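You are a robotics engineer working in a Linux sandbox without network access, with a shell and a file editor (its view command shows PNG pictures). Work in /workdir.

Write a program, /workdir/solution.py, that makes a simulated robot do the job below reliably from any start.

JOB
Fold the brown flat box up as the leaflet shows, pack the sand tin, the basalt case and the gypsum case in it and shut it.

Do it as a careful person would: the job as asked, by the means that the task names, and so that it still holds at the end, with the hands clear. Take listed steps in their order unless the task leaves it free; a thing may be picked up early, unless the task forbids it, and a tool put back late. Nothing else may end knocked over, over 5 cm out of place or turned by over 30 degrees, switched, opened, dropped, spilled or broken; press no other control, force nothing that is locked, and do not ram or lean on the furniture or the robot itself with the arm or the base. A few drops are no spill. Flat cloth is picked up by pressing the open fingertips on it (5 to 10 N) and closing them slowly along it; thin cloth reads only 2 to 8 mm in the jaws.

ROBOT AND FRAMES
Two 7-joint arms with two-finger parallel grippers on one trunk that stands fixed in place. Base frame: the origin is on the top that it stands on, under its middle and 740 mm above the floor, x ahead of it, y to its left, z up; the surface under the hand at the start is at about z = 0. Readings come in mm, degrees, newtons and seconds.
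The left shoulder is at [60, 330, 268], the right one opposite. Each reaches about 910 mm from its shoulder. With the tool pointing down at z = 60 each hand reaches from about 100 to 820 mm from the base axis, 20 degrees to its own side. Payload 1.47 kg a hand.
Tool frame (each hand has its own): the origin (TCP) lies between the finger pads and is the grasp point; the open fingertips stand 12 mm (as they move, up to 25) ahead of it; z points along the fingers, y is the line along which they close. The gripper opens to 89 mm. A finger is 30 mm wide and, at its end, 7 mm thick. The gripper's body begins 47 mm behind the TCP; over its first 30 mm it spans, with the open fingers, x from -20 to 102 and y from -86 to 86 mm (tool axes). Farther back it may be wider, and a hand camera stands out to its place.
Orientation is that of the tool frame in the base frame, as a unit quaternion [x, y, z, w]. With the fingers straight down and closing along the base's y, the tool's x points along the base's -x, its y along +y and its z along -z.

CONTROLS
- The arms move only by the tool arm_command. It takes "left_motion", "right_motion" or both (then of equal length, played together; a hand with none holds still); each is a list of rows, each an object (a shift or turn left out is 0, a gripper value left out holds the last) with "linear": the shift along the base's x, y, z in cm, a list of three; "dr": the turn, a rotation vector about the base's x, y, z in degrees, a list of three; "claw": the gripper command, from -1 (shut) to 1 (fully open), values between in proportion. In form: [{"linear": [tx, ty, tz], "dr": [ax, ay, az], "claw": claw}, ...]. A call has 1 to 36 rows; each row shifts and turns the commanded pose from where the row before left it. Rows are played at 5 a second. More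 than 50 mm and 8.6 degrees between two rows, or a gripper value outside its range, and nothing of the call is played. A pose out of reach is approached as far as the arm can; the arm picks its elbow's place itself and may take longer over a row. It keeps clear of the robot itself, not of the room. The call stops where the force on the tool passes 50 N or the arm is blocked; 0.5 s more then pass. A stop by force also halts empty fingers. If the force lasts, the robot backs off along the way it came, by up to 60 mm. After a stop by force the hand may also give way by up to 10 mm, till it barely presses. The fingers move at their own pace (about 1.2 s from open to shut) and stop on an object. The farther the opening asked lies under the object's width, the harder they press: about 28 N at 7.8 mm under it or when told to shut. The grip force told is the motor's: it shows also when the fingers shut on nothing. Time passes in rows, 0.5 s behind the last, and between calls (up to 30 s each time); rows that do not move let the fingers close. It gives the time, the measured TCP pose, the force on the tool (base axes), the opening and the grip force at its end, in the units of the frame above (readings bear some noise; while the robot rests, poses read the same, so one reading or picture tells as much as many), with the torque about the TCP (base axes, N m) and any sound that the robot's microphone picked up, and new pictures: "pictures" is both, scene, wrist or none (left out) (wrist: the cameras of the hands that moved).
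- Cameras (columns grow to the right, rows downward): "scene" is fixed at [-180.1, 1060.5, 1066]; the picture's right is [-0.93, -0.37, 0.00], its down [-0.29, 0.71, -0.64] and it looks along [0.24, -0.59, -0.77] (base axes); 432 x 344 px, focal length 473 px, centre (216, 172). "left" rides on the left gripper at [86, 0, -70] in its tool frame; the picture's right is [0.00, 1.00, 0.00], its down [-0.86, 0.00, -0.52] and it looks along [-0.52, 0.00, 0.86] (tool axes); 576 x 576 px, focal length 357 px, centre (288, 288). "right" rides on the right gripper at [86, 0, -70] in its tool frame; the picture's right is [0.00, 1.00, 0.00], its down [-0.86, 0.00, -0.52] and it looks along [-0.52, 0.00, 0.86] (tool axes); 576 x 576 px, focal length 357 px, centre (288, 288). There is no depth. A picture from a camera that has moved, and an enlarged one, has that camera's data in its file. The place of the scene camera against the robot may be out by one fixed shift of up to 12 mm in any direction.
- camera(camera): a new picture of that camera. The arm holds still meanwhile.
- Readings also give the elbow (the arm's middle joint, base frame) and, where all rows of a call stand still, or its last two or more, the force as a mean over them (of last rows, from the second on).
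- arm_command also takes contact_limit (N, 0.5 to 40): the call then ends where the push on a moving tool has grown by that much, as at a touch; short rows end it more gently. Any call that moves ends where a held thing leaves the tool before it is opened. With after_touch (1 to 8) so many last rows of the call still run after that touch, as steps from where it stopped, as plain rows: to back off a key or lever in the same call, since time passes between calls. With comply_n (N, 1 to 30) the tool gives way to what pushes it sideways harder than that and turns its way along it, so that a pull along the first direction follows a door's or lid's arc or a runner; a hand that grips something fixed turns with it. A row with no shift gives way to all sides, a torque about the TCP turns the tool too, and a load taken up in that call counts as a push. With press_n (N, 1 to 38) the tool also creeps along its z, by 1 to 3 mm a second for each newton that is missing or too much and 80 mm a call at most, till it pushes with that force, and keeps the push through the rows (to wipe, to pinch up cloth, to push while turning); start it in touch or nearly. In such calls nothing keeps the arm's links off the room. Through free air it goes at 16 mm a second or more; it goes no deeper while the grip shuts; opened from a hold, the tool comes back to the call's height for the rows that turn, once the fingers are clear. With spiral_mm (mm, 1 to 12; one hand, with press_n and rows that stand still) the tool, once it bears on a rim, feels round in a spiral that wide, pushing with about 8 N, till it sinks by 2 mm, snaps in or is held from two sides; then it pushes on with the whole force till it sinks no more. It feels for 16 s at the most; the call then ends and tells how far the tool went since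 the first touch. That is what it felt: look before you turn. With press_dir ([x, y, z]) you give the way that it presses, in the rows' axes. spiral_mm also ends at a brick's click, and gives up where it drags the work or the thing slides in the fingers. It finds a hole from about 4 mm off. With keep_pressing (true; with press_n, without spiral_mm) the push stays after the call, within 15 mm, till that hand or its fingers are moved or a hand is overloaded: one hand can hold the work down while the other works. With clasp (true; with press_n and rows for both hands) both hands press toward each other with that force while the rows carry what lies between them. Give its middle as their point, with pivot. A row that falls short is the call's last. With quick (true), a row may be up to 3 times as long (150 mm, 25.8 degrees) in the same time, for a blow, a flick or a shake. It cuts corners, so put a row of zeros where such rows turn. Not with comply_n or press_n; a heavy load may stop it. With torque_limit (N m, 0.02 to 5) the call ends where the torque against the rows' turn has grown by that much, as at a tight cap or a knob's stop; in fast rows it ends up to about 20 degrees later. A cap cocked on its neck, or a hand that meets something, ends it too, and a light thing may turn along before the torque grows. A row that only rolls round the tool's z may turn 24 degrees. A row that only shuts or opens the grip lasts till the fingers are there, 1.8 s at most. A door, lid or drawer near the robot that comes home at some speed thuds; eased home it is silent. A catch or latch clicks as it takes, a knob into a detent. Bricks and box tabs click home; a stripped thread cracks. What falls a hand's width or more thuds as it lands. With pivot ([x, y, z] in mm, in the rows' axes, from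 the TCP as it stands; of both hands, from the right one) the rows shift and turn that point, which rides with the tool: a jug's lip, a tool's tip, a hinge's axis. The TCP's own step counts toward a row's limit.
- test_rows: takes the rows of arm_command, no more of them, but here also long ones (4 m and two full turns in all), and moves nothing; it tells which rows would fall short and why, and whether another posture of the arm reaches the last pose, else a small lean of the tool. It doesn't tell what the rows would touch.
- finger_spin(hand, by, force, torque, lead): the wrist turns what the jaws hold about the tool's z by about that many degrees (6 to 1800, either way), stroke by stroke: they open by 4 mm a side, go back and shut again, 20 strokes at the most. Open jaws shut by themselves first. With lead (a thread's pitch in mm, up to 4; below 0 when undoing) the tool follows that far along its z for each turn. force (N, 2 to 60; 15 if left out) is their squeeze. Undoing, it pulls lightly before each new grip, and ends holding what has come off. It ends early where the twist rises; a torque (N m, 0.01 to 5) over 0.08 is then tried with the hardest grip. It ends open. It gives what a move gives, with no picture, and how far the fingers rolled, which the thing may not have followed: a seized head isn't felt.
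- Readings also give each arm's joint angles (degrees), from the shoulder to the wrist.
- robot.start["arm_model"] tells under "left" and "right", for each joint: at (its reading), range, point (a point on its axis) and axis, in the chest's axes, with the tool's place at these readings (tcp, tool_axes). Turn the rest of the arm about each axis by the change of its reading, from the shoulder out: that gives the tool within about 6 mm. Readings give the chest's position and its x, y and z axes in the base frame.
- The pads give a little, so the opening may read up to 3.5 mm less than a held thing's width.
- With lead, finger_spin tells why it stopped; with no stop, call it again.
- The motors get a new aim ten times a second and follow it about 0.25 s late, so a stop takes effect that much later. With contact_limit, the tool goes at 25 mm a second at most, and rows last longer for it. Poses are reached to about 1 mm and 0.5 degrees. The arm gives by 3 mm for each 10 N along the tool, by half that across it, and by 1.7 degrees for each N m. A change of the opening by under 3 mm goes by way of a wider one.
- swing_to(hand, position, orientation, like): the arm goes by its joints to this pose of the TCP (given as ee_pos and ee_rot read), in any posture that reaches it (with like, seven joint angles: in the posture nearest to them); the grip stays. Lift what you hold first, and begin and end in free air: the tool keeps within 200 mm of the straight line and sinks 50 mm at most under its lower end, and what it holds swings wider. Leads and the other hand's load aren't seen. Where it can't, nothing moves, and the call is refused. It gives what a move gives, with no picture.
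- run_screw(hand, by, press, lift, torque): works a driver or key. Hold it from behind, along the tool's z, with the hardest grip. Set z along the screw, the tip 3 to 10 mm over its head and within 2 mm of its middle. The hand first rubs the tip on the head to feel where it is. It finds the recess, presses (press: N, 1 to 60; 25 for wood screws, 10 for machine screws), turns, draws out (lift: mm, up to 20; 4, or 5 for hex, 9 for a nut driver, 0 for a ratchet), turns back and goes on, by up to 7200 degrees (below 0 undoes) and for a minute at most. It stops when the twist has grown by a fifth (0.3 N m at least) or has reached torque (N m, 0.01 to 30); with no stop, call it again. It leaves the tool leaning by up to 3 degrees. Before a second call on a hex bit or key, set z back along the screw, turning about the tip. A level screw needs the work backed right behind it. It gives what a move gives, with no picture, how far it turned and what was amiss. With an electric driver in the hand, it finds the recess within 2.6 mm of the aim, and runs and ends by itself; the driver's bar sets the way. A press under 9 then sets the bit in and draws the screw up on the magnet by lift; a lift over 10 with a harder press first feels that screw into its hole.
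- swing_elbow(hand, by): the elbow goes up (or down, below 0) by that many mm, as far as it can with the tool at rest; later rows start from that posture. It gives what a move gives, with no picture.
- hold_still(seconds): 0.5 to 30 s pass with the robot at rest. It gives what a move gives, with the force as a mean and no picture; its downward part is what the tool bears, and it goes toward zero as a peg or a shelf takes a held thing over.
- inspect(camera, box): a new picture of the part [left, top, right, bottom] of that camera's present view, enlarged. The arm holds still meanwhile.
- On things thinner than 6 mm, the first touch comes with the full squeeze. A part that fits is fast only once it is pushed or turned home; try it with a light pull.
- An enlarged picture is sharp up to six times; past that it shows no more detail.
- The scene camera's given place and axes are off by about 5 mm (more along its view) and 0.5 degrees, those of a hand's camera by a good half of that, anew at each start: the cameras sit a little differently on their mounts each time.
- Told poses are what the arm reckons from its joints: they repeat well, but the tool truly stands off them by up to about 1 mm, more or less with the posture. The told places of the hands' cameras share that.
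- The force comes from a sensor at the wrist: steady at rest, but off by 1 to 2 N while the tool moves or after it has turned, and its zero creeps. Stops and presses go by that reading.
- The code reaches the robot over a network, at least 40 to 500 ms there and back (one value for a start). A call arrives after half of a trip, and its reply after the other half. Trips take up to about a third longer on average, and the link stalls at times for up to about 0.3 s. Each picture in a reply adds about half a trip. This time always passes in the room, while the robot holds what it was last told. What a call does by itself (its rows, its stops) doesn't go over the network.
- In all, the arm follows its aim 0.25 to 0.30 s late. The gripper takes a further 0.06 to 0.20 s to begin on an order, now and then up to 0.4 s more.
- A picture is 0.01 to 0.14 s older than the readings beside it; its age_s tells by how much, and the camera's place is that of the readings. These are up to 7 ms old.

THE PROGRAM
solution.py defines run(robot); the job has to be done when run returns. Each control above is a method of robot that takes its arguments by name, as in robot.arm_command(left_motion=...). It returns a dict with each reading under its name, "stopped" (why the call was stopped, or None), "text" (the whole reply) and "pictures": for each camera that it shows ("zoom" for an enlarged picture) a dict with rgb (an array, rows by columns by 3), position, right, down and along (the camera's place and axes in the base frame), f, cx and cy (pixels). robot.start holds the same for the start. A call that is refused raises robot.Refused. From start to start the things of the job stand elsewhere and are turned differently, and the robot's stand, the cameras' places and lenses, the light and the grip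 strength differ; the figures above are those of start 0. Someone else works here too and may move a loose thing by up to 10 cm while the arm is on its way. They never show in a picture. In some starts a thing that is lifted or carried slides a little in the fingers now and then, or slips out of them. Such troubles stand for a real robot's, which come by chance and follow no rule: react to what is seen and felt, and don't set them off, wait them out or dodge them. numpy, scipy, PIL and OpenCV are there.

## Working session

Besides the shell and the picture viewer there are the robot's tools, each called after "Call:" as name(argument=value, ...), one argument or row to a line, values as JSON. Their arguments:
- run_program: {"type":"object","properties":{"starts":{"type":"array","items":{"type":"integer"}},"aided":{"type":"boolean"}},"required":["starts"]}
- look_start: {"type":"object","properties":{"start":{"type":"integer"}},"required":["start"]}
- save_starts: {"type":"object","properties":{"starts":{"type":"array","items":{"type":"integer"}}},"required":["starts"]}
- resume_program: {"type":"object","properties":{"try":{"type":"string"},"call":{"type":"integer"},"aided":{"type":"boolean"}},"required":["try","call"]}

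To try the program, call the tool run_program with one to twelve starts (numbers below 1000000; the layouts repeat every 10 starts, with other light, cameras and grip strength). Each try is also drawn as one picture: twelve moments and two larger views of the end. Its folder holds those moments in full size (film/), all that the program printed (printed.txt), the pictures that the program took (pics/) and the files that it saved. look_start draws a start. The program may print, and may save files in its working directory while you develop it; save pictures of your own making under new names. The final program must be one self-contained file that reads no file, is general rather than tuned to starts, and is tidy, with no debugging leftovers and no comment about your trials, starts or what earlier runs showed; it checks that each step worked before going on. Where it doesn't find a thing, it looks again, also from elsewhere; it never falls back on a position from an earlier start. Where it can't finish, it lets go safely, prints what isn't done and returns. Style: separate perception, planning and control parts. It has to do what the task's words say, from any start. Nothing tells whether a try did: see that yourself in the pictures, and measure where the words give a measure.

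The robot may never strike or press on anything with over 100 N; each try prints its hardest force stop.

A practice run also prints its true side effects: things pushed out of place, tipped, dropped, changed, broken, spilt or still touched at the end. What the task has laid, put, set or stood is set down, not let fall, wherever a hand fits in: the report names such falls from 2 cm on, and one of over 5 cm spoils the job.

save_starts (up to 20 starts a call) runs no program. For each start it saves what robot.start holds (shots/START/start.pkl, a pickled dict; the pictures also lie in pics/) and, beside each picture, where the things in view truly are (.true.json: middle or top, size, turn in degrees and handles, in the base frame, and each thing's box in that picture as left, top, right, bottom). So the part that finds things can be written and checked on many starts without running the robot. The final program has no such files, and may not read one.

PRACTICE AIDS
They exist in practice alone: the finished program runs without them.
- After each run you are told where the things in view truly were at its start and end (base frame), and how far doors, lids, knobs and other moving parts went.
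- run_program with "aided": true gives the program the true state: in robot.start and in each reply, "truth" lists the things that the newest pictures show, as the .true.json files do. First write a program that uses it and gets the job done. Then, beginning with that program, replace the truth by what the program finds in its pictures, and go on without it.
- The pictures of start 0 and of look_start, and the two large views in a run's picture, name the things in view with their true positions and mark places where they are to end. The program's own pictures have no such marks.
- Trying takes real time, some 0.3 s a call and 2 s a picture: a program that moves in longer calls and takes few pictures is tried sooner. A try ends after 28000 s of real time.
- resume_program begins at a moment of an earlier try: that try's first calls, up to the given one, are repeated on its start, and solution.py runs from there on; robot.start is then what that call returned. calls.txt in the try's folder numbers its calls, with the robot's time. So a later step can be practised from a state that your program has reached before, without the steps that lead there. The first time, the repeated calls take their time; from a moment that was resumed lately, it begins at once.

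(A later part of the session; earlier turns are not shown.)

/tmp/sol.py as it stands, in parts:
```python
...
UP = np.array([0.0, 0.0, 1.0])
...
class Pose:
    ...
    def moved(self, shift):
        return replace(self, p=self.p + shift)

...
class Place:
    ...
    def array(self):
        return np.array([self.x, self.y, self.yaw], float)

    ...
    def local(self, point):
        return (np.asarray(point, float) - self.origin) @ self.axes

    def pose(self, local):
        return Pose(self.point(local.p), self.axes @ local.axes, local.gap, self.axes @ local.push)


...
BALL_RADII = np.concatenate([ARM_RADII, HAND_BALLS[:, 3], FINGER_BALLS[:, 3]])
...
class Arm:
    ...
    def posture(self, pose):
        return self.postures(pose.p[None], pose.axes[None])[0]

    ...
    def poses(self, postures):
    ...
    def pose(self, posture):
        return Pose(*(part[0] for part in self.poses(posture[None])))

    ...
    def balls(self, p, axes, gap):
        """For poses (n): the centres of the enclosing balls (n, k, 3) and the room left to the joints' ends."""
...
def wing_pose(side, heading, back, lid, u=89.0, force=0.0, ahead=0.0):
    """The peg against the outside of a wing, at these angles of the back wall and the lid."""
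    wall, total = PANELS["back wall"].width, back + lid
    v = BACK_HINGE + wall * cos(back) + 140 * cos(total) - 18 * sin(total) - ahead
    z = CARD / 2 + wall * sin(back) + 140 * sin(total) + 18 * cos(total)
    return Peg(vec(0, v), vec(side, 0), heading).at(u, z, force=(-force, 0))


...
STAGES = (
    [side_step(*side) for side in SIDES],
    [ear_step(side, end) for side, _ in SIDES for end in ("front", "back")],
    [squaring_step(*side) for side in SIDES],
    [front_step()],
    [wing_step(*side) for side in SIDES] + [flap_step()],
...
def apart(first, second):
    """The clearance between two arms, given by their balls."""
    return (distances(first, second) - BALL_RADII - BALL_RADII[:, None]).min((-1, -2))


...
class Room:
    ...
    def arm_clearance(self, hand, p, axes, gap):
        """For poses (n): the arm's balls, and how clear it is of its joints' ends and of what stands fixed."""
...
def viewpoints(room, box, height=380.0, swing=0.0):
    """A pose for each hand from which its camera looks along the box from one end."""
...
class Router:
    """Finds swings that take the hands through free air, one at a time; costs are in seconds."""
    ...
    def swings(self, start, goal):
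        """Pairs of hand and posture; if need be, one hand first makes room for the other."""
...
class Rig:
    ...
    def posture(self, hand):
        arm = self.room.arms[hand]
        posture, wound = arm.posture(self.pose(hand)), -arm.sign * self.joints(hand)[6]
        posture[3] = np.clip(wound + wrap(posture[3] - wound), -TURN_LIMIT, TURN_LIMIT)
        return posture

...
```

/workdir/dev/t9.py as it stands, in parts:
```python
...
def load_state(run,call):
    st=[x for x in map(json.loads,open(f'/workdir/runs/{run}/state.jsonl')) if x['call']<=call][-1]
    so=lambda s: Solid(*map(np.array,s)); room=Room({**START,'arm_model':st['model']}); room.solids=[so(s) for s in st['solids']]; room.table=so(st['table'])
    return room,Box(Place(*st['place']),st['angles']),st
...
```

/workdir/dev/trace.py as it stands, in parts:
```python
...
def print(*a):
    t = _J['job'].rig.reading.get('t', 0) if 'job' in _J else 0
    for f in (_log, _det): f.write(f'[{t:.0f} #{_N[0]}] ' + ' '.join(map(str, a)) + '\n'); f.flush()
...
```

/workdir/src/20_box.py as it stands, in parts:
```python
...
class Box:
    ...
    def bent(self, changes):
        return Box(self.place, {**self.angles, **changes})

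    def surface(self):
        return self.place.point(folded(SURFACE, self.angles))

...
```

View /workdir/pics/m.png

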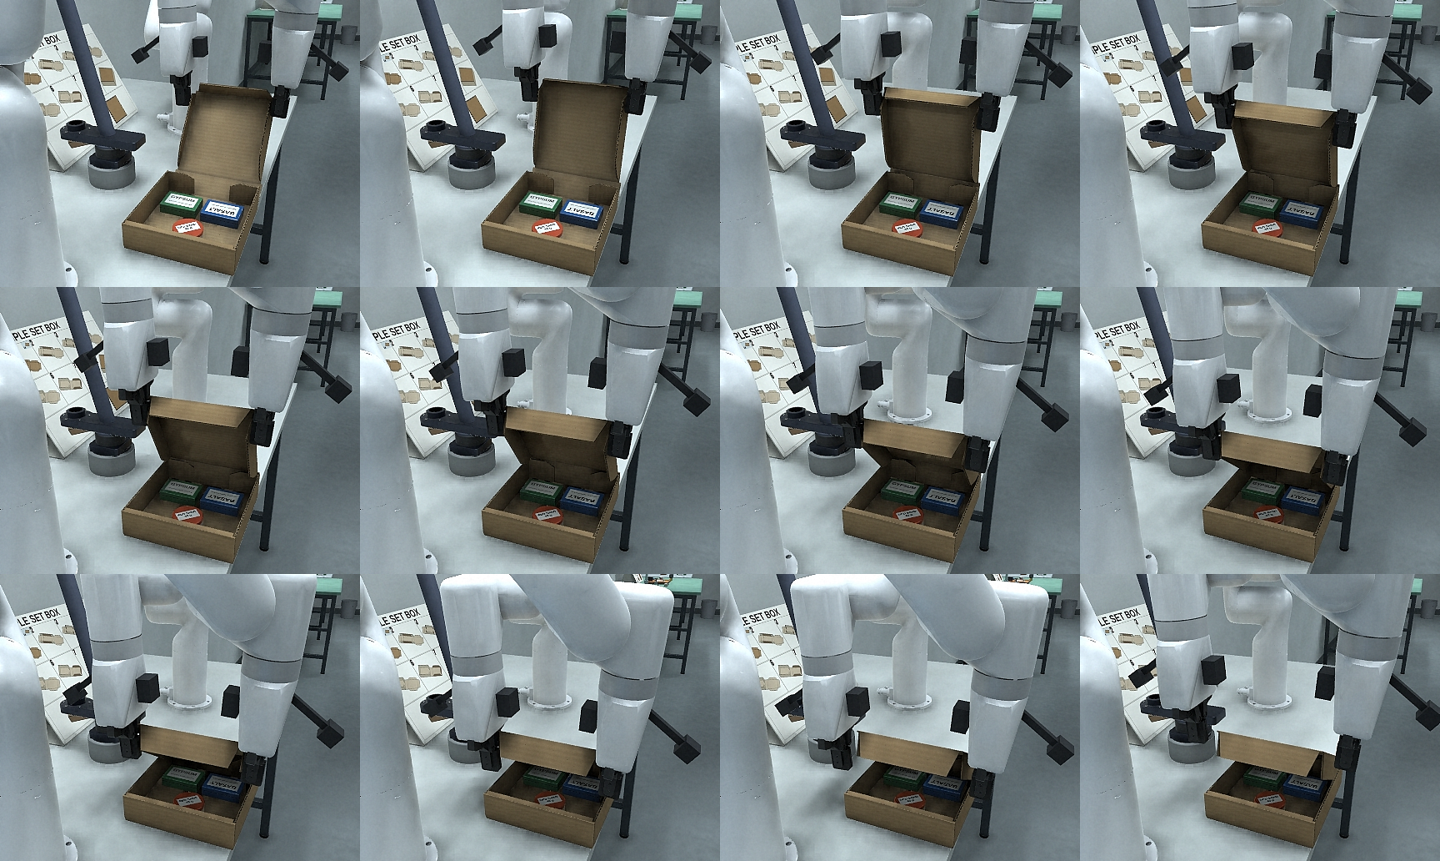

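```bash
cd /workdir && sed -n '/^def viewpoints/,$p' src/45_planner.py; cat src/15_robot.py
```

```text
def viewpoints(room, box, height=380.0, swing=0.0):
    """A pose for each hand from which its camera looks along the box from one end."""
    lengthwise = folded(OUTLINES, box.angles)[:, 1]
    middle, options = (lengthwise.min() + lengthwise.max()) / 2, {}
    for hand, end in zip(HANDS, np.sign(cos(box.place.yaw)) * np.array([1, -1])):
        ahead, outward, turned = grid(range(0, 201, 25), range(-240, 121, 40), range(-60, 61, 15)).T
        p = box.place.point([vec(0, middle + end * (130 + shift), height) for shift in outward]) + np.outer(ahead, [1, 0, 0])
        axes = down(box.place.yaw + end * (90 + swing) + turned)
        balls, spare = room.arm_clearance(hand, p, axes, WIDE_OPEN)
        cost = ahead + 0.5 * abs(outward) + abs(turned) + 20 * np.maximum(40 - spare, 0)
        best = np.argsort(cost)[:40]
        options[hand] = p[best], axes[best], balls[best], cost[best]
    left, right = options.values()
    cost = left[3][:, None] + right[3] + 20 * np.maximum(70 - apart(left[2][:, None], right[2]), 0)
    picks = np.unravel_index(cost.argmin(), cost.shape)
    return {hand: Pose(options[hand][0][k], options[hand][1][k], WIDE_OPEN) for hand, k in zip(HANDS, picks)}


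def standing_by(room, hand, posture, busy):
    """A posture for the idle hand near its present one, clear of these postures of the other."""
    arm, partner = room.arms[hand], room.arms[other(hand)]
    options = np.vstack([posture, arm.upright_postures(grid(
        np.sign(arm.shoulder[1]) * np.arange(-30, 106, 15), [280, 360, 460], [400], posture[3] + vec(0, -60, 60)))])
    balls, spare = room.arm_clearance(hand, *arm.poses(options), WIDE_OPEN)
    spare = np.minimum(spare - 15, apart(balls[:, None], partner.balls(*partner.poses(busy), WIDE_OPEN)[0]).min(1) - 45)
    return options[np.argmin(abs(options - posture).max(1) + 10 * np.maximum(AMPLE - spare, 0))]


class Router:
    """Finds swings that take the hands through free air, one at a time; costs are in seconds."""
    WANTED = 40.0   # clearance

    def __init__(self, room, clutter, gaps, laden, trails):
        self.room, self.clutter, self.gaps, self.laden, self.trails = room, clutter, gaps, laden, trails

    def clearance(self, hand, postures, partner):
        p, axes = self.room.arms[hand].poses(postures)
        balls, spare = self.room.arm_clearance(hand, p, axes, self.gaps[hand])
        things = (np.minimum(self.clutter.query(balls)[0], balls[..., 2]) - BALL_RADII).min(1)
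        if hand == self.laden:
            things = np.minimum(things, self.clutter.query(p[:, None] + grid([-30, 0, 30], [-30, 0, 30], [-30]))[0].min(1))
        return np.min([spare, np.where(things > 0, 2 * things, things), apart(balls, partner)], 0)

    def fall_risks(self, hand, stops):
        """For each leg between two stops, how much worse it is for a sample than a low one over the table."""
        risks = 0
        for share in (0.2, 0.5, 0.8):
            p = self.room.arms[hand].poses((share * stops[:, None] + (1 - share) * stops).reshape(-1, 6))[0]
            risks += 0.002 * np.maximum(p[:, 2] - HOVER, 0) + (self.room.table.distance(p) > -40)
        return risks.reshape(len(stops), -1)

    def stops(self, hand, start, goal):
        """Postures where a way may bend; start and goal come first."""
        arm, ends = self.room.arms[hand], np.array([start, goal])
        p, axes = arm.poses(ends)
        raised = np.concatenate([arm.postures(p + rise * UP, axes) for rise in (0, 40, 100, 190, 290)])
        twisted = np.concatenate([np.where(np.arange(6) == 3, end, raised) for end in ends])
        low, high = np.minimum(ends.min(0), 0), np.maximum(ends.max(0), 0)
        scattered = np.random.default_rng(0).uniform((low[0] - 20, 200, 130, low[3] - 40),
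                                                     (high[0] + 20, 480, 460, high[3] + 40), (70, 4))
        return np.vstack([ends, raised, twisted, arm.upright_postures(scattered), *self.trails[hand]])

    def way(self, hand, start, goal, partner_posture, budget):
        """The cost and the stops of one hand's cheapest way; its legs are checked only as they are needed."""
        partner = self.room.arms[other(hand)]
        partner = partner.balls(*partner.poses(partner_posture[None]), self.gaps[other(hand)])[0][0]
        stops = self.stops(hand, start, goal)
        spare = self.clearance(hand, stops, partner)
        at_ends = spare[:2]

        def allowance(postures, rate):
            return (at_ends + rate * abs(postures[:, None] - [start, goal]).max(2)).min(1)

        def risk(first, last):
            postures = np.linspace(first, last, int((abs(last - first) / [2, 2, 2, 6, 3, 3]).max()) + 2)
            found = self.clearance(hand, postures, partner)
            if (found < np.minimum(allowance(postures, 0.3) - 4, 8)).any():
                return np.inf
            return 0.002 * (np.maximum(np.minimum(allowance(postures, 1), self.WANTED) - found, 0) ** 2).sum()

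        stops = stops[spare >= np.minimum(allowance(stops, 0.3) - 4, 15)]
        tolls = 1 + self.fall_risks(hand, stops) if hand == self.laden else 1
        costs = 0.9 + tolls * abs(stops[:, None] - stops).max(2) / 50
        checked, arrival = set(), 0.02 * max(self.WANTED - at_ends[1], 0) ** 2
        while at_ends[1] > -8 and len(checked) < 1500:
            totals, previous = dijkstra(costs, indices=0, return_predecessors=True)
            if not totals[1] + arrival < budget:
                break
            path = [1]
            while path[0] != 0:
                path.insert(0, previous[path[0]])
            fresh = set(zip(path, path[1:])) - checked
            if not fresh:
                return totals[1] + arrival, stops[path[1:]]
            for a, b in fresh:
                costs[a, b] += risk(stops[a], stops[b])
            checked |= fresh
        return np.inf, []

    def swings(self, start, goal):
        """Pairs of hand and posture; if need be, one hand first makes room for the other."""
        orders = [[(hand, goal[hand]), (other(hand), goal[other(hand)])] for hand in HANDS]
        for hand in HANDS:
            aside = standing_by(self.room, hand, start[hand], np.linspace(start[other(hand)], goal[other(hand)], 6))
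            orders.append([(hand, aside), (other(hand), goal[other(hand)]), (hand, goal[hand])])
        for budget in (25, 60, 400):
            best = None
            for order in orders:
                at, total, swings = dict(start), 0, []
                for hand, end in order:
                    if total < budget and abs(end - at[hand]).max() > 1.5:
                        cost, stops = self.way(hand, at[hand], end, at[other(hand)], budget - total)
                        at[hand], total, swings = end, total + cost, swings + [(hand, stop) for stop in stops]
                if total < budget:
                    budget, best = total, swings
            if best is not None:
                return best
        raise Setback("the hands find no free way")


# ======================================================================
# Models: the robot
# ======================================================================

UPPER_ARM = (293.0, 52.5)        # along the link, and its offset
FOREARM = (342.5, 77.5)
WRIST = (247.0, 76.0)            # from the TCP back along the tool, then toward the shoulder
WRIST_REACH = (128.0, 645.0)     # least and greatest distance of the wrist from the shoulder
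TURN_LIMIT = 172.0               # of the first and the last joint
JOINT_GIVE = np.array([0.2, 0.9, 1.5, 1.2, 5.0, 2.7, 3.0]) * 1e-6   # rad per N mm
WIDE_OPEN = 89.0
FINGER_HALF_WIDTH = 15.0

# Balls (x, y, z, radius) that enclose the hand, in its tool frame, and the mast, in the base frame.
HAND_BALLS = np.array([
    (0, 0, -251, 44), (0, 0, -206, 44), (0, 0, -156, 47), (0, 0, -106, 48), (0, 23, -68, 32),
    (0, -23, -68, 32), (0, 0, -30, 44), (-37, 0, -80, 24), (55, 0, -101, 24), (94, 0, -82, 27)], float)
FINGER_BALLS = np.array([(0, 1, 8, 17), (0, -1, 8, 17), (0, 1, -30, 36), (0, -1, -30, 36)], float)
ARM_RADII = np.array([58, 58, 55, 55, 55, 55, 60, 60, 62, 50], float)
SHOULDER_BALLS = 2
SHOULDER_BULGE = 78.0            # of the first ball from the first joint's axis
BALL_RADII = np.concatenate([ARM_RADII, HAND_BALLS[:, 3], FINGER_BALLS[:, 3]])
MAST_BALLS = np.array(
    [(0, 0, 10, 52), (0, 0, 45, 50), (5, 0, 80, 42), (-55, 0, 85, 42)]
    + [(-20 - 0.25 * (z - 120), 0, z, 28) for z in range(120, 640, 40)], float)
FOOT_RADIUS = 66.0
CARD_BERTH = (47.0, 77.0, 77.0)  # that raised card needs from the axes of the mast and of the arms' feet


def tip_reach(gap):
    """How far the fingertips stand ahead of the TCP at this opening."""
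    return float(np.interp(gap, [0, 11, 22, 33, 44, 56, 67, 78, 89],
                           [24.4, 25.1, 25.2, 24.8, 23.7, 21.8, 19.3, 16.0, 12.0]))


def tip_at(point, axes, gap=0.0):
    """The pose that has the middle of the fingertips at the point."""
    return Pose(np.asarray(point, float) - axes[:, 2] * tip_reach(gap), axes, gap)


class Arm:
    """Kinematics, bulk and give of one arm, with its elbow straight up."""

    def __init__(self, hand, start):
        self.model = start["arm_model"][hand]
        self.shoulder = np.add(start["chest position"], self.model["point"][0])
        self.sign = np.sign(self.model["axis"][0][2])
        self.column = np.array([(*self.shoulder[:2], z, FOOT_RADIUS) for z in range(0, 301, 50)])

    def give(self, joints):
        """The matrix that takes a force at the fingertips to their deflection."""
        axes, shift, points, lines = np.eye(3), np.zeros(3), [], []
        for angle, zero, point, line in zip(joints, self.model["at"], self.model["point"], self.model["axis"]):
            points.append(axes @ point + shift)
            lines.append(axes @ line)
            axes = axes @ turn(np.multiply(line, angle - zero))
            shift = points[-1] - axes @ point
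        along = axes @ self.model["tool_axes"][2]
        levers = np.cross(lines, axes @ self.model["tcp"] + shift + tip_reach(0) * along - points)
        return levers.T * JOINT_GIVE @ levers + 0.074 * np.eye(3) + 0.173 * np.outer(along, along)

    def plane(self, p, axes):
        """For poses (n): the arm's level direction, its wrist in that plane and the pitch of both links."""
        top = p - WRIST[0] * axes[:, :, 2] - self.shoulder
        radius = norm(top[:, :2])
        wrist = np.stack([radius - WRIST[1], top[:, 2]], -1)
        span, upper, fore = norm(wrist), norm(UPPER_ARM), norm(FOREARM)
        opening = np.degrees(np.arccos(np.clip((span ** 2 + upper ** 2 - fore ** 2) / (2 * span * upper), -1, 1)))
        rise = bearing(wrist) + opening
        elbow = upper * np.stack([cos(rise), sin(rise)], -1)
        upper_pitch = 90 - rise - bearing(np.array(UPPER_ARM))
        fore_pitch = 90 + bearing(wrist - elbow) - bearing(np.array(FOREARM))
        return top * [1, 1, 0] / np.maximum(radius, 1)[:, None], wrist, upper_pitch, fore_pitch

    def postures(self, p, axes):
        """Poses (n) as rows of angles: the arm's azimuth, the pitch of both links, the hand's twist and its two tilts."""
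        out, _, upper, fore = self.plane(p, axes)
        own = turn(np.outer(-bearing(out), UP)) @ axes
        across = np.cross(-UP, own[..., 2])
        size = norm(across)[:, None]
        tilt = across / np.maximum(size, 1e-9) * np.degrees(np.arcsin(np.minimum(size, 1)))
        return np.column_stack([bearing(out), upper, fore, bearing((turn(-tilt) @ own)[..., 0]), tilt[:, :2]])

    def posture(self, pose):
        return self.postures(pose.p[None], pose.axes[None])[0]

    def upright_postures(self, rows):
        """The postures for rows of azimuth, radius, height and twist of an upright hand."""
        azimuth, radius, z, twist = np.transpose(rows)
        p = np.stack([self.shoulder[0] + radius * cos(azimuth), self.shoulder[1] + radius * sin(azimuth), z], -1)
        return self.postures(p, down(azimuth + np.clip(twist, -150, 150)))

    def poses(self, postures):
        azimuth, upper, fore, twist, tilt_x, tilt_y = postures.T
        rise, fall = 90 - upper - bearing(np.array(UPPER_ARM)), fore - 90 + bearing(np.array(FOREARM))
        radius = norm(UPPER_ARM) * cos(rise) + norm(FOREARM) * cos(fall) + WRIST[1]
        top = np.stack([radius * cos(azimuth), radius * sin(azimuth),
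                        norm(UPPER_ARM) * sin(rise) + norm(FOREARM) * sin(fall)], -1)
        axes = turn(np.outer(azimuth, UP)) @ turn(np.stack([tilt_x, tilt_y, 0 * twist], -1)) @ down(twist)
        return self.shoulder + top + WRIST[0] * axes[..., 2], axes

    def pose(self, posture):
        return Pose(*(part[0] for part in self.poses(posture[None])))

    def joints(self, posture):
        azimuth, upper, fore, twist = posture[:4]
        return [float(a) for a in (self.sign * azimuth, upper, 0, 180 - upper - fore, 0, fore, -self.sign * twist)]

    def balls(self, p, axes, gap):
        """For poses (n): the centres of the enclosing balls (n, k, 3) and the room left to the joints' ends."""
        out, wrist, upper, fore = self.plane(p, axes)
        inward = self.sign * np.cross(UP, out)
        rise = UP * cos(upper)[:, None] + out * sin(upper)[:, None]
        back = UP * cos(fore)[:, None] - out * sin(fore)[:, None]
        centre = self.shoulder + out * wrist[:, :1] + UP * wrist[:, 1:]
        arm = [self.shoulder + rise * length + inward * bulge
               for length, bulge in ((0, SHOULDER_BULGE), (90, 60), (200, 10), (290, 55))]
        arm += [centre + back * length for length in (295, 220, 150, 80, 5)] + [centre + 10 * out + 75 * axes[:, :, 2]]
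        fingers = np.tile(FINGER_BALLS[:, :3], (len(p), 1, 1))
        fingers[..., 1] *= np.reshape(gap, (-1, 1)) / 2 + 1
        local = np.concatenate([np.tile(HAND_BALLS[:, :3], (len(p), 1, 1)), fingers], 1)
        hand = p[:, None] + local @ np.swapaxes(axes, 1, 2)
        twist = wrap(bearing(axes[:, :, 0]) - bearing(out))
        span = norm(wrist)
        spare = np.min([span - WRIST_REACH[0], WRIST_REACH[1] - span, wrist[:, 0] - 90,
                        TURN_LIMIT - abs(twist), TURN_LIMIT - abs(bearing(out))], 0)
        return np.concatenate([np.stack(arm, 1), hand], 1), spare
```

```bash
cd /workdir && sed -n '1,/^class Chart/p' src/45_planner.py; grep -E "#75[0-9] " runs/060_start151/detail.txt | cut -c1-200; cat dev/t9.py
```

```text
# ======================================================================
# Planning: room to move, where to put things, and the ways there
# ======================================================================

AMPLE, LEAST = 25.0, 2.0   # clearances: enough, and the least that is accepted
MOVING_COST = 15.0         # of shifting the box once, on the scale of crowding()
LONGEST_DRAG = 20          # places of a route
LATTICE = vec(12, 25, 8)   # spacing in x, y and yaw of the places that are weighed for the box
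RIMS = {name: np.concatenate([outline, along_outline(outline, 30)[0]]) for name, outline in OUTLINES.items()}


def crowding(clearance):
    return np.where(clearance < LEAST, np.inf, 0.1 * np.maximum(AMPLE - clearance, 0) ** 2)


def apart(first, second):
    """The clearance between two arms, given by their balls."""
    return (distances(first, second) - BALL_RADII - BALL_RADII[:, None]).min((-1, -2))


def subdivided(knots):
    """The places (x, y, yaw) with others put in between."""
    legs = [np.linspace(a, b, int(np.ceil(max(norm((a - b)[:2]) / 12, abs(a[2] - b[2]) / 2))) + 1)[1:]
            for a, b in zip(knots, knots[1:])]
    return np.vstack([knots[0], *legs])


class Room:
    """The robot, the table, the leaflet and the wall."""

    def __init__(self, start):
        self.arms = {hand: Arm(hand, start) for hand in HANDS}
        self.table = None
        self.solids = [Solid(UP[None], np.array([LEAFLET_SIZE[2]]))]   # until it is seen, the leaflet may be anywhere
        self.shunned = {hand: [] for hand in HANDS}                    # where an arm has been held up, as its balls
        self.feet = np.array([(0, 0)] + [arm.shoulder[:2] for arm in self.arms.values()])

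    def distance(self, points):
        return np.min([solid.distance(points) for solid in self.solids], 0)

    def shun(self, hand, pose):
        self.shunned[hand].append(self.arms[hand].balls(pose.p[None], pose.axes[None], pose.gap)[0][0])

    def arm_clearance(self, hand, p, axes, gap):
        """For poses (n): the arm's balls, and how clear it is of its joints' ends and of what stands fixed."""
        balls, spare = self.arms[hand].balls(p, axes, gap)

        def clearance(fixed):
            return (distances(balls, fixed[:, :3]) - fixed[:, 3]).min(-1) - BALL_RADII

        others = np.concatenate([MAST_BALLS, self.arms[other(hand)].column])
        spare = np.minimum(spare, clearance(others).min(1))
        spare = np.minimum(spare, clearance(self.arms[hand].column)[:, len(ARM_RADII):].min(1))
        spare = np.minimum(spare, (self.distance(balls) - BALL_RADII)[:, SHOULDER_BALLS:].min(1))
        for shunned in self.shunned[hand]:
            spare = np.minimum(spare, LEAST + 2 + 0.3 * norm(balls - shunned).max(1))
        return balls, spare

    def stance_clearance(self, hand, poses, places):
        """The same for poses (k) in the frame of a thing at each of some places (n), taken in one go."""
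        count = len(places)
        p = placed(places, np.array([pose.p for pose in poses]))
        axes = turn(np.outer(places[:, 2], UP))[:, None] @ np.array([pose.axes for pose in poses])
        balls, spare = self.arm_clearance(hand, p.reshape(-1, 3), axes.reshape(-1, 3, 3),
                                          np.tile([pose.gap for pose in poses], count))
        twist = wrap(bearing(axes[..., 0]) - bearing(p - self.arms[hand].shoulder))
        spare = np.where(np.ptp(twist, axis=1) > 180, -np.inf, spare.reshape(count, -1).min(1))
        return balls.reshape(count, len(poses), -1, 3).astype(np.float32), spare

    def screens(self, hand, poses):
        """Balls of the robot that may stand in this hand's view."""
        balls = [MAST_BALLS] + [arm.column for arm in self.arms.values()]
        for name, pose in poses.items():
            own = np.column_stack([self.arms[name].balls(pose.p[None], pose.axes[None], pose.gap)[0][0], BALL_RADII])
            balls.append(own[:len(ARM_RADII)] if name == hand else own)
        return np.concatenate(balls)

    def panel_clearance(self, points, places):
        """Flat card slides under the robot's feet, raised card does not; none may touch the leaflet."""
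        world = placed(places, points)
        spare = self.distance(world).min(1)
        if points[:, 2].max() > 2 * CARD:
            level = distances(world[..., :2], self.feet)
            under = self.arms["left"].shoulder[2] - world[..., 2:]
            shoulders = np.hypot(np.maximum(level[..., 1:] - SHOULDER_BULGE, 0), under) - ARM_RADII[0]
            spare = np.min([spare, (level - CARD_BERTH).min((1, 2)), shoulders.min((1, 2))], 0)
        return spare


class Chart:
   1653 #750 l [-120.0,-49.2,122.7] F[-3,0,-2] g0.0 q[82,8,5,121,-6,51,-90] | r [119.0,-48.5,121.8] F[-2,-1,2] g0.0 q[41,-16,-9,147,-1,52,32]
   1658 #752 swing l [300,167,326] q[34,-37,0,134,0,83,-34]
   1662 #753 swing l [228,32,380] q[62,-26,-1,116,-1,89,122]
   1665 #754 swing r [229,-188,380] q[36,-48,2,130,2,98,127]
   1667 #755 l [227.7,32.5,368.6] F[-1,0,0] g88.8 q[62,-25,-1,116,0,89,121] | r [228.5,-187.3,367.5] F[-1,-1,2] g88.5 q[36,-48,2,130,2,98,128]
   1674 #758 l [227.7,32.6,356.2] F[0,0,0] g0.0 q[62,-25,-1,116,0,89,121] | r [228.5,-187.3,355.2] F[-1,-1,2] g0.0 q[36,-48,2,130,2,98,128]
from t2 import *
def load_state(run,call):
    st=[x for x in map(json.loads,open(f'/workdir/runs/{run}/state.jsonl')) if x['call']<=call][-1]
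    so=lambda s: Solid(*map(np.array,s)); room=Room({**START,'arm_model':st['model']}); room.solids=[so(s) for s in st['solids']]; room.table=so(st['table'])
    return room,Box(Place(*st['place']),st['angles']),st
if __name__=='__main__':
    room,box,st=load_state(sys.argv[1],int(sys.argv[2])); P=Planner(room,box.place.yaw); ang=box.angles
    for step in steps_left(ang):
        c=P.chart.cost(step,ang); h=P.chart.steps[step]; pl=P.chart.places
        out=short(step)+': '
        for y in np.unique(pl[:,1]):
            k=np.flatnonzero(pl[:,1]==y); k=k[c[k].argmin()]
            if np.isfinite(c[k]): out+=f'({pl[k,0]:.0f},{y:.0f},{pl[k,2]:.0f}) {h[k]:.0f}+{c[k]-h[k]:.0f} '
        print(out); ang={**ang,**step.result}
```

```bash
cd /workdir/dev && sed -n 72,128p ../src/20_box.py; head -20 t2.py; cat > t20.py <<'E'
from t9 import *
room,box,st=load_state('059_start151',714)
box=box.bent(STAGES[-2][0].result)
cl=cKDTree(box.surface())
A=room.arms
def post(h,q): return np.array([A[h].sign*q[0],q[1],q[5],-A[h].sign*q[6],0,0.])
s={'left':A['left'].posture(box.place.pose(wing_pose(-1,180,90,73,104,0,5).moved(50*UP))),'right':A['right'].posture(box.place.pose(wing_pose(1,0,90,73,104,0,5).moved(50*UP)))}
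g={h:A[h].posture(p) for h,p in viewpoints(room,box).items()}
R=Router(room,cl,{'left':0,'right':0},None,{'left':[],'right':[]})
print(s,g)
for h,p in R.swings(s,g): print(h,p.round(),A[h].pose(p).p.round())
mid=post('left',[34,-37,0,134,0,83,-34]); print(mid,A['left'].pose(mid).p)
P=np.linspace(s['left'],mid,25); partner=A['right'].balls(*A['right'].poses(s['right'][None]),0)[0][0]
p,ax=A['left'].poses(P); balls,spare=room.arm_clearance('left',p,ax,0)
th=(cl.query(balls)[0]-BALL_RADII)
for k in range(14): print(box.place.local(p[k]).round(),spare[k].round(),th[k].min().round(),th[k].argmin(),apart(balls,partner)[k].round())
E
python3 t20.py
```

```text
def along_outline(outline, spacing):
    """Points along a closed outline, clear of its corners, and the outline's direction at each."""
    points, directions = [], []
    for a, b in zip(outline, np.roll(outline, -1, 0)):
        count = int(norm(b - a) / spacing)
        points += [a + (b - a) * (k + 0.5) / count for k in range(count)]
        directions += [(b - a) / norm(b - a)] * count
    return np.reshape(points, (-1, 3)), np.reshape(directions, (-1, 3))


def covering(outline, spacing=25):
    """Points all over a panel."""
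    low, high = outline.min(0), outline.max(0)
    inner = grid(*(np.arange(low[k] + spacing, high[k] - spacing / 2, spacing) for k in (0, 1)), [CARD / 2])
    return np.concatenate([outline, along_outline(outline, spacing)[0], inner])


EDGE_SAMPLES = {name: along_outline(outline, 7) for name, outline in OUTLINES.items()}
SURFACE = {name: covering(outline) for name, outline in OUTLINES.items()}


def front_locked(angles):
    return angles["front wall"] > 82 and angles["inner wall"] > 80


def wings_tucked(angles):
    return angles["back wall"] > 72 and angles["lid"] > 50 and min(angles["left wing"], angles["right wing"]) > 78


def loose_creases(angles):
    """The creases that may have crept, each with the angle by which it is uncertain."""
    locked = ("front wall", "wall top", "inner wall") if front_locked(angles) else ()
    locked += ("flap",) if angles["back wall"] > 20 else ()
    locked += ("left wing", "right wing") if wings_tucked(angles) else ()
    locked += ("back wall",) if wings_tucked(angles) and angles["lid"] > 82 else ()
    return {name: 3.0 for name, angle in angles.items() if angle != 0 and name not in locked and "ear" not in name}


@dataclass(frozen=True)
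class Box:
    place: Place
    angles: dict

    def bent(self, changes):
        return Box(self.place, {**self.angles, **changes})

    def surface(self):
        return self.place.point(folded(SURFACE, self.angles))

    def frames(self):
        axes, origin = self.place.axes, self.place.origin
        return {name: (axes @ a, axes @ b + origin) for name, (a, b) in panel_frames(self.angles).items()}


@dataclass(frozen=True, eq=False)
class Sample:
    hues: tuple           # the range of its colour's hue
from offline import *
LAY={0:((269,303,173),(100,551,0),(302,534,-99),(-1,476,-138),(515,279,-91),(630,65,795,395)),
1:((97,167,4),(22,-116,0),(232,-152,60),(121,-150,87),(-222,188,93),(310,385,750,440)),
2:((127,-156,176),(253,82,0),(144,137,160),(148,239,36),(420,-145,-85),(630,60,395,795)),
3:((132,162,1),(191,-115,0),(180,-216,-114),(45,-111,-90),(-200,190,90),(328,365,750,440)),
4:((160,-158,-177),(330,105,0),(28,143,-15),(178,167,160),(456,-292,-92),(630,60,395,795)),
5:((163,-128,172),(197,151,0),(345,206,99),(327,106,52),(403,-230,-94),(630,60,395,795)),
6:((211,-211,-178),(123,71,0),(247,237,125),(256,53,83),(470,-92,-89),(630,60,395,795)),
7:((111,-160,-178),(62,203,0),(92,103,75),(172,257,-92),(438,-207,-78),(630,60,395,795)),
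8:((246,-167,-179),(15,203,0),(39,102,2),(172,249,-56),(483,-230,-93),(630,60,395,795)),
9:((171,-103,170),(74,223,0),(176,193,-54),(189,303,-170),(476,-150,-89),(630,60,495,695))}
def make_room(s):
    room=Room(START); L=LAY[s]; x,y,a=L[4]; f=vec(cos(a-90),sin(a-90)); c=vec(x,y); al=np.cross(UP,f); n=f*.86+UP*.51; foot=c@f+101
    sg=np.sign(x); room.solids=[Solid(np.array([[-sg,0,0.]]),np.array([-10.-L[5][int(sg<0)]])),Solid(np.array([n,-f,al,-al,UP]),np.array([foot*.86,200-foot,c@al+222,-c@al+222,270]))]
    room.table=Solid(np.array([[1,0,0],[-1,0,0],[0,1,0],[0,-1,0.]]),np.array(L[5],float)); return room
def short(st): return st.kind.split('_')[0][:4]+':'+''.join(w[0] for w in st.panel.split())
if __name__=='__main__':
  for s in map(int,sys.argv[1:]):
    t0=time.time(); room=make_room(s); box=Box(Place(*LAY[s][0]),FLAT); P=Planner(room,box.place.yaw)
    try: legs=P.itinerary(box,steps_left(FLAT))
{'left': array([-86.4,   7.4,  50.4, -93.4,   4. ,  -0.2]), 'right': array([ 30.8, -15.2,  48.1, -30.6,   2. ,   3.4])} {'left': array([-60.6, -25.4,  89.1, 120.9,   0. ,  -0. ]), 'right': array([  40.2,  -48.3,   98.1, -130. ,    0. ,   -0. ])}
left [-34. -37.  84. -34.   0.  -0.] [300. 167. 326.]
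left [-61. -25.  89. 121.   0.  -0.] [227.  32. 380.]
right [  40.  -48.   98. -130.    0.   -0.] [ 228. -188.  380.]
[-34. -37.  83. -34.   0.   0.] [301.2 167.3 321.8]
[-121.  -48.  147.] 67.0 7.0 16 35.0
[-104.  -40.  157.] 81.0 5.0 21 35.0
[-87. -32. 167.] 84.0 11.0 21 35.0
[-72. -22. 177.] 86.0 27.0 21 39.0
[-56. -12. 186.] 89.0 39.0 21 34.0
[-42.  -2. 196.] 91.0 51.0 21 32.0
[-28.  10. 205.] 93.0 65.0 21 34.0
[-15.  22. 214.] 96.0 78.0 21 35.0
[ -3.  34. 222.] 98.0 92.0 21 36.0
[  8.  47. 230.] 101.0 105.0 21 41.0
[ 19.  61. 238.] 103.0 119.0 21 48.0
[ 29.  75. 246.] 106.0 133.0 21 58.0
[ 38.  89. 254.] 108.0 147.0 21 55.0
[ 46. 104. 261.] 111.0 160.0 21 53.0
```

```bash
cd /workdir && n=$(grep -n "FOLD roll" runs/059_start152/log.txt | head -1 | cut -d: -f1); sed -n "$((n-1)),\$p" runs/059_start152/log.txt | cut -c1-200; n=$(grep -n "FOLD roll" runs/059_start152/detail.txt | sed -n 2p | cut -d: -f1); sed -n "$n,$((n+16))p" runs/059_start152/detail.txt | sed 's/ q\[[^]]*\]//g' | cut -c1-150;  n=$(grep -n "FOLD roll" runs/059_start152/detail.txt | sed -n 1p | cut -d: -f1); sed -n "$n,$((n+12))p" runs/059_start152/detail.txt | sed 's/ q\[[^]]*\]//g' | cut -c1-150
```

```text
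[1309 #485] look [156,-50,164] agree 0.98 err [-0.3,-0.8,-0.1]
[1322 #491] FOLD roll the front wall over and lock it l [0,-218] h -90 helper [0,66] h 0
[1345 #500]   felt [1.9,-0.3]
[1346 #501] Setback: INJ 10+0.7
[1368 #511] look [154,-55,164] agree 0.99 err [-0.3,-0.9,0.2] FW=8(0) WT=0(6) IW=0(11)
[1382 #517] FOLD roll the front wall over and lock it l [0,-218] h -90 helper [-30,66] h 0
[1423 #534] Setback: the edge of the front wall does not come up
[1445 #544] look [152,-59,164] agree 0.98 err [-0.5,-0.9,0.1] FW=0(0) WT=5(7) IW=14(11)
[1459 #550] FOLD roll the front wall over and lock it l [0,-218] h -90 helper [-30,66] h 0
[1506 #571] Setback: the edge of the front wall does not come up
[1527 #581] look [149,-64,164] agree 0.99 err [-0.5,-1.6,-0.0] FW=8(0) WT=0(7) IW=0(11)
[1538 #585] CARRY l [-92,0] -> [180,-100,180]
[1560 #595] look [181,-99,180] agree 1.00 err [-0.2,-0.4,-0.3]
[1576 #602] FOLD roll the front wall over and lock it l [0,-218] h -90 helper [-30,66] h 0
[1617 #619] Setback: the edge of the front wall does not come up
[1639 #629] look [178,-102,179] agree 1.00 err [-0.4,-0.4,-0.1] FW=0(1) WT=5(7) IW=14(11)
[1655 #636] FOLD roll the front wall over and lock it l [0,-218] h -90 helper [-30,66] h 0
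[1696 #653] Setback: the edge of the front wall does not come up
[1718 #663] look [173,-107,179] agree 0.99 err [-0.6,-0.2,-0.2]
[1728 #667] CARRY l [-92,0] -> [156,-50,164]
[1750 #677] look [157,-50,164] agree 0.97 err [0.1,-0.9,0.0]
[1764 #683] FOLD roll the front wall over and lock it l [0,-218] h -90 helper [0,66] h 0
[1788 #693]   felt [-1.1,-0.2]
[1839 #710]   NOTE arm_command heard: click, click
[1860 #719] look [156,-52,164] agree 0.99 err [-0.1,-1.8,-0.2] FW=90(90) WT=85(81) IW=95(98) LFE=89(90)
[1860 #719] END ['raise the left wing', 'raise the right wing', "raise the lid's flap", 'raise the back wall and the lid', 'lower the lid with its wings inside', 'shut the lid with its flap inside', '
[1382 #517] FOLD roll the front wall over and lock it l [0,-218] h -90 helper [-30,66] h 0
   1387 #518 r [-30.1,66.6,5.5] F[0,-1,0] g0.0
   1390 #519 r [-30.3,66.2,2.3] F[-3,1,33] g0.0
   1393 #520 l [1.0,-217.4,9.1] F[1,0,0] g0.0
   1394 #521 l [0.9,-217.7,1.0] F[1,0,0] g0.0
   1396 #522 l [0.3,-217.2,0.2] F[3,-1,7] g0.0
   1397 #523 l [0.4,-212.1,0.4] F[2,-2,4] g0.0
   1399 #524 l [0.5,-211.2,0.3] F[3,-9,2] g0.0 | r [-30.2,66.1,2.3] F[2,7,31] g0.0
   1402 #525 l [-1.0,-193.0,35.9] F[0,-5,1] g0.0
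   1405 #526 l [0.6,-216.4,3.6] F[1,0,0] g0.0 | r [-30.2,66.0,2.3] F[-3,1,32] g0.0
   1407 #527 l [0.7,-212.0,0.0] F[0,-2,3] g0.0
   1408 #528 l [0.6,-210.9,0.5] F[1,-7,1] g0.0 | r [-30.2,66.0,2.3] F[2,7,30] g0.0
   1411 #529 l [-0.5,-192.7,36.1] F[0,-4,0] g0.0
   1414 #530 l [0.7,-216.1,2.8] F[1,0,0] g0.0 | r [-30.1,65.9,2.2] F[-3,2,33] g0.0
   1416 #531 l [0.8,-211.8,0.2] F[1,-2,4] g0.0
   1417 #532 l [0.9,-211.1,0.1] F[2,-9,2] g0.0 | r [-30.1,65.9,2.2] F[2,8,34] g0.0
   1421 #533 l [-1.0,-192.5,36.5] F[-1,-4,1] g0.0
[1322 #491] FOLD roll the front wall over and lock it l [0,-218] h -90 helper [0,66] h 0
   1327 #492 r [0.2,66.4,5.5] F[-1,-1,0] g0.0
   1330 #493 r [0.2,65.9,2.2] F[0,-3,28] g0.0
   1333 #494 l [0.2,-217.9,8.9] F[0,0,0] g0.0
   1334 #495 l [-0.0,-217.4,1.5] F[0,0,0] g0.0
   1336 #496 l [-0.0,-217.3,0.0] F[3,-1,7] g0.0
   1337 #497 l [0.1,-213.4,0.3] F[-1,-8,5] g0.0
   1339 #498 l [0.2,-213.2,0.3] F[2,-14,4] g0.0 | r [0.2,66.2,2.2] F[-1,6,28] g0.0
   1342 #499 l [-0.5,-197.2,37.6] F[1,-12,8] g0.0
   1345 #500 l [0.6,-218.6,2.9] F[0,0,0] g0.0 | r [0.1,66.5,2.2] F[-2,0,31] g0.0
[1345 #500]   felt [1.9,-0.3]
   1346 #501 l [0.1,-213.2,3.3] F[0,0,0] g0.0
[1346 #501] Setback: INJ 10+0.7
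```

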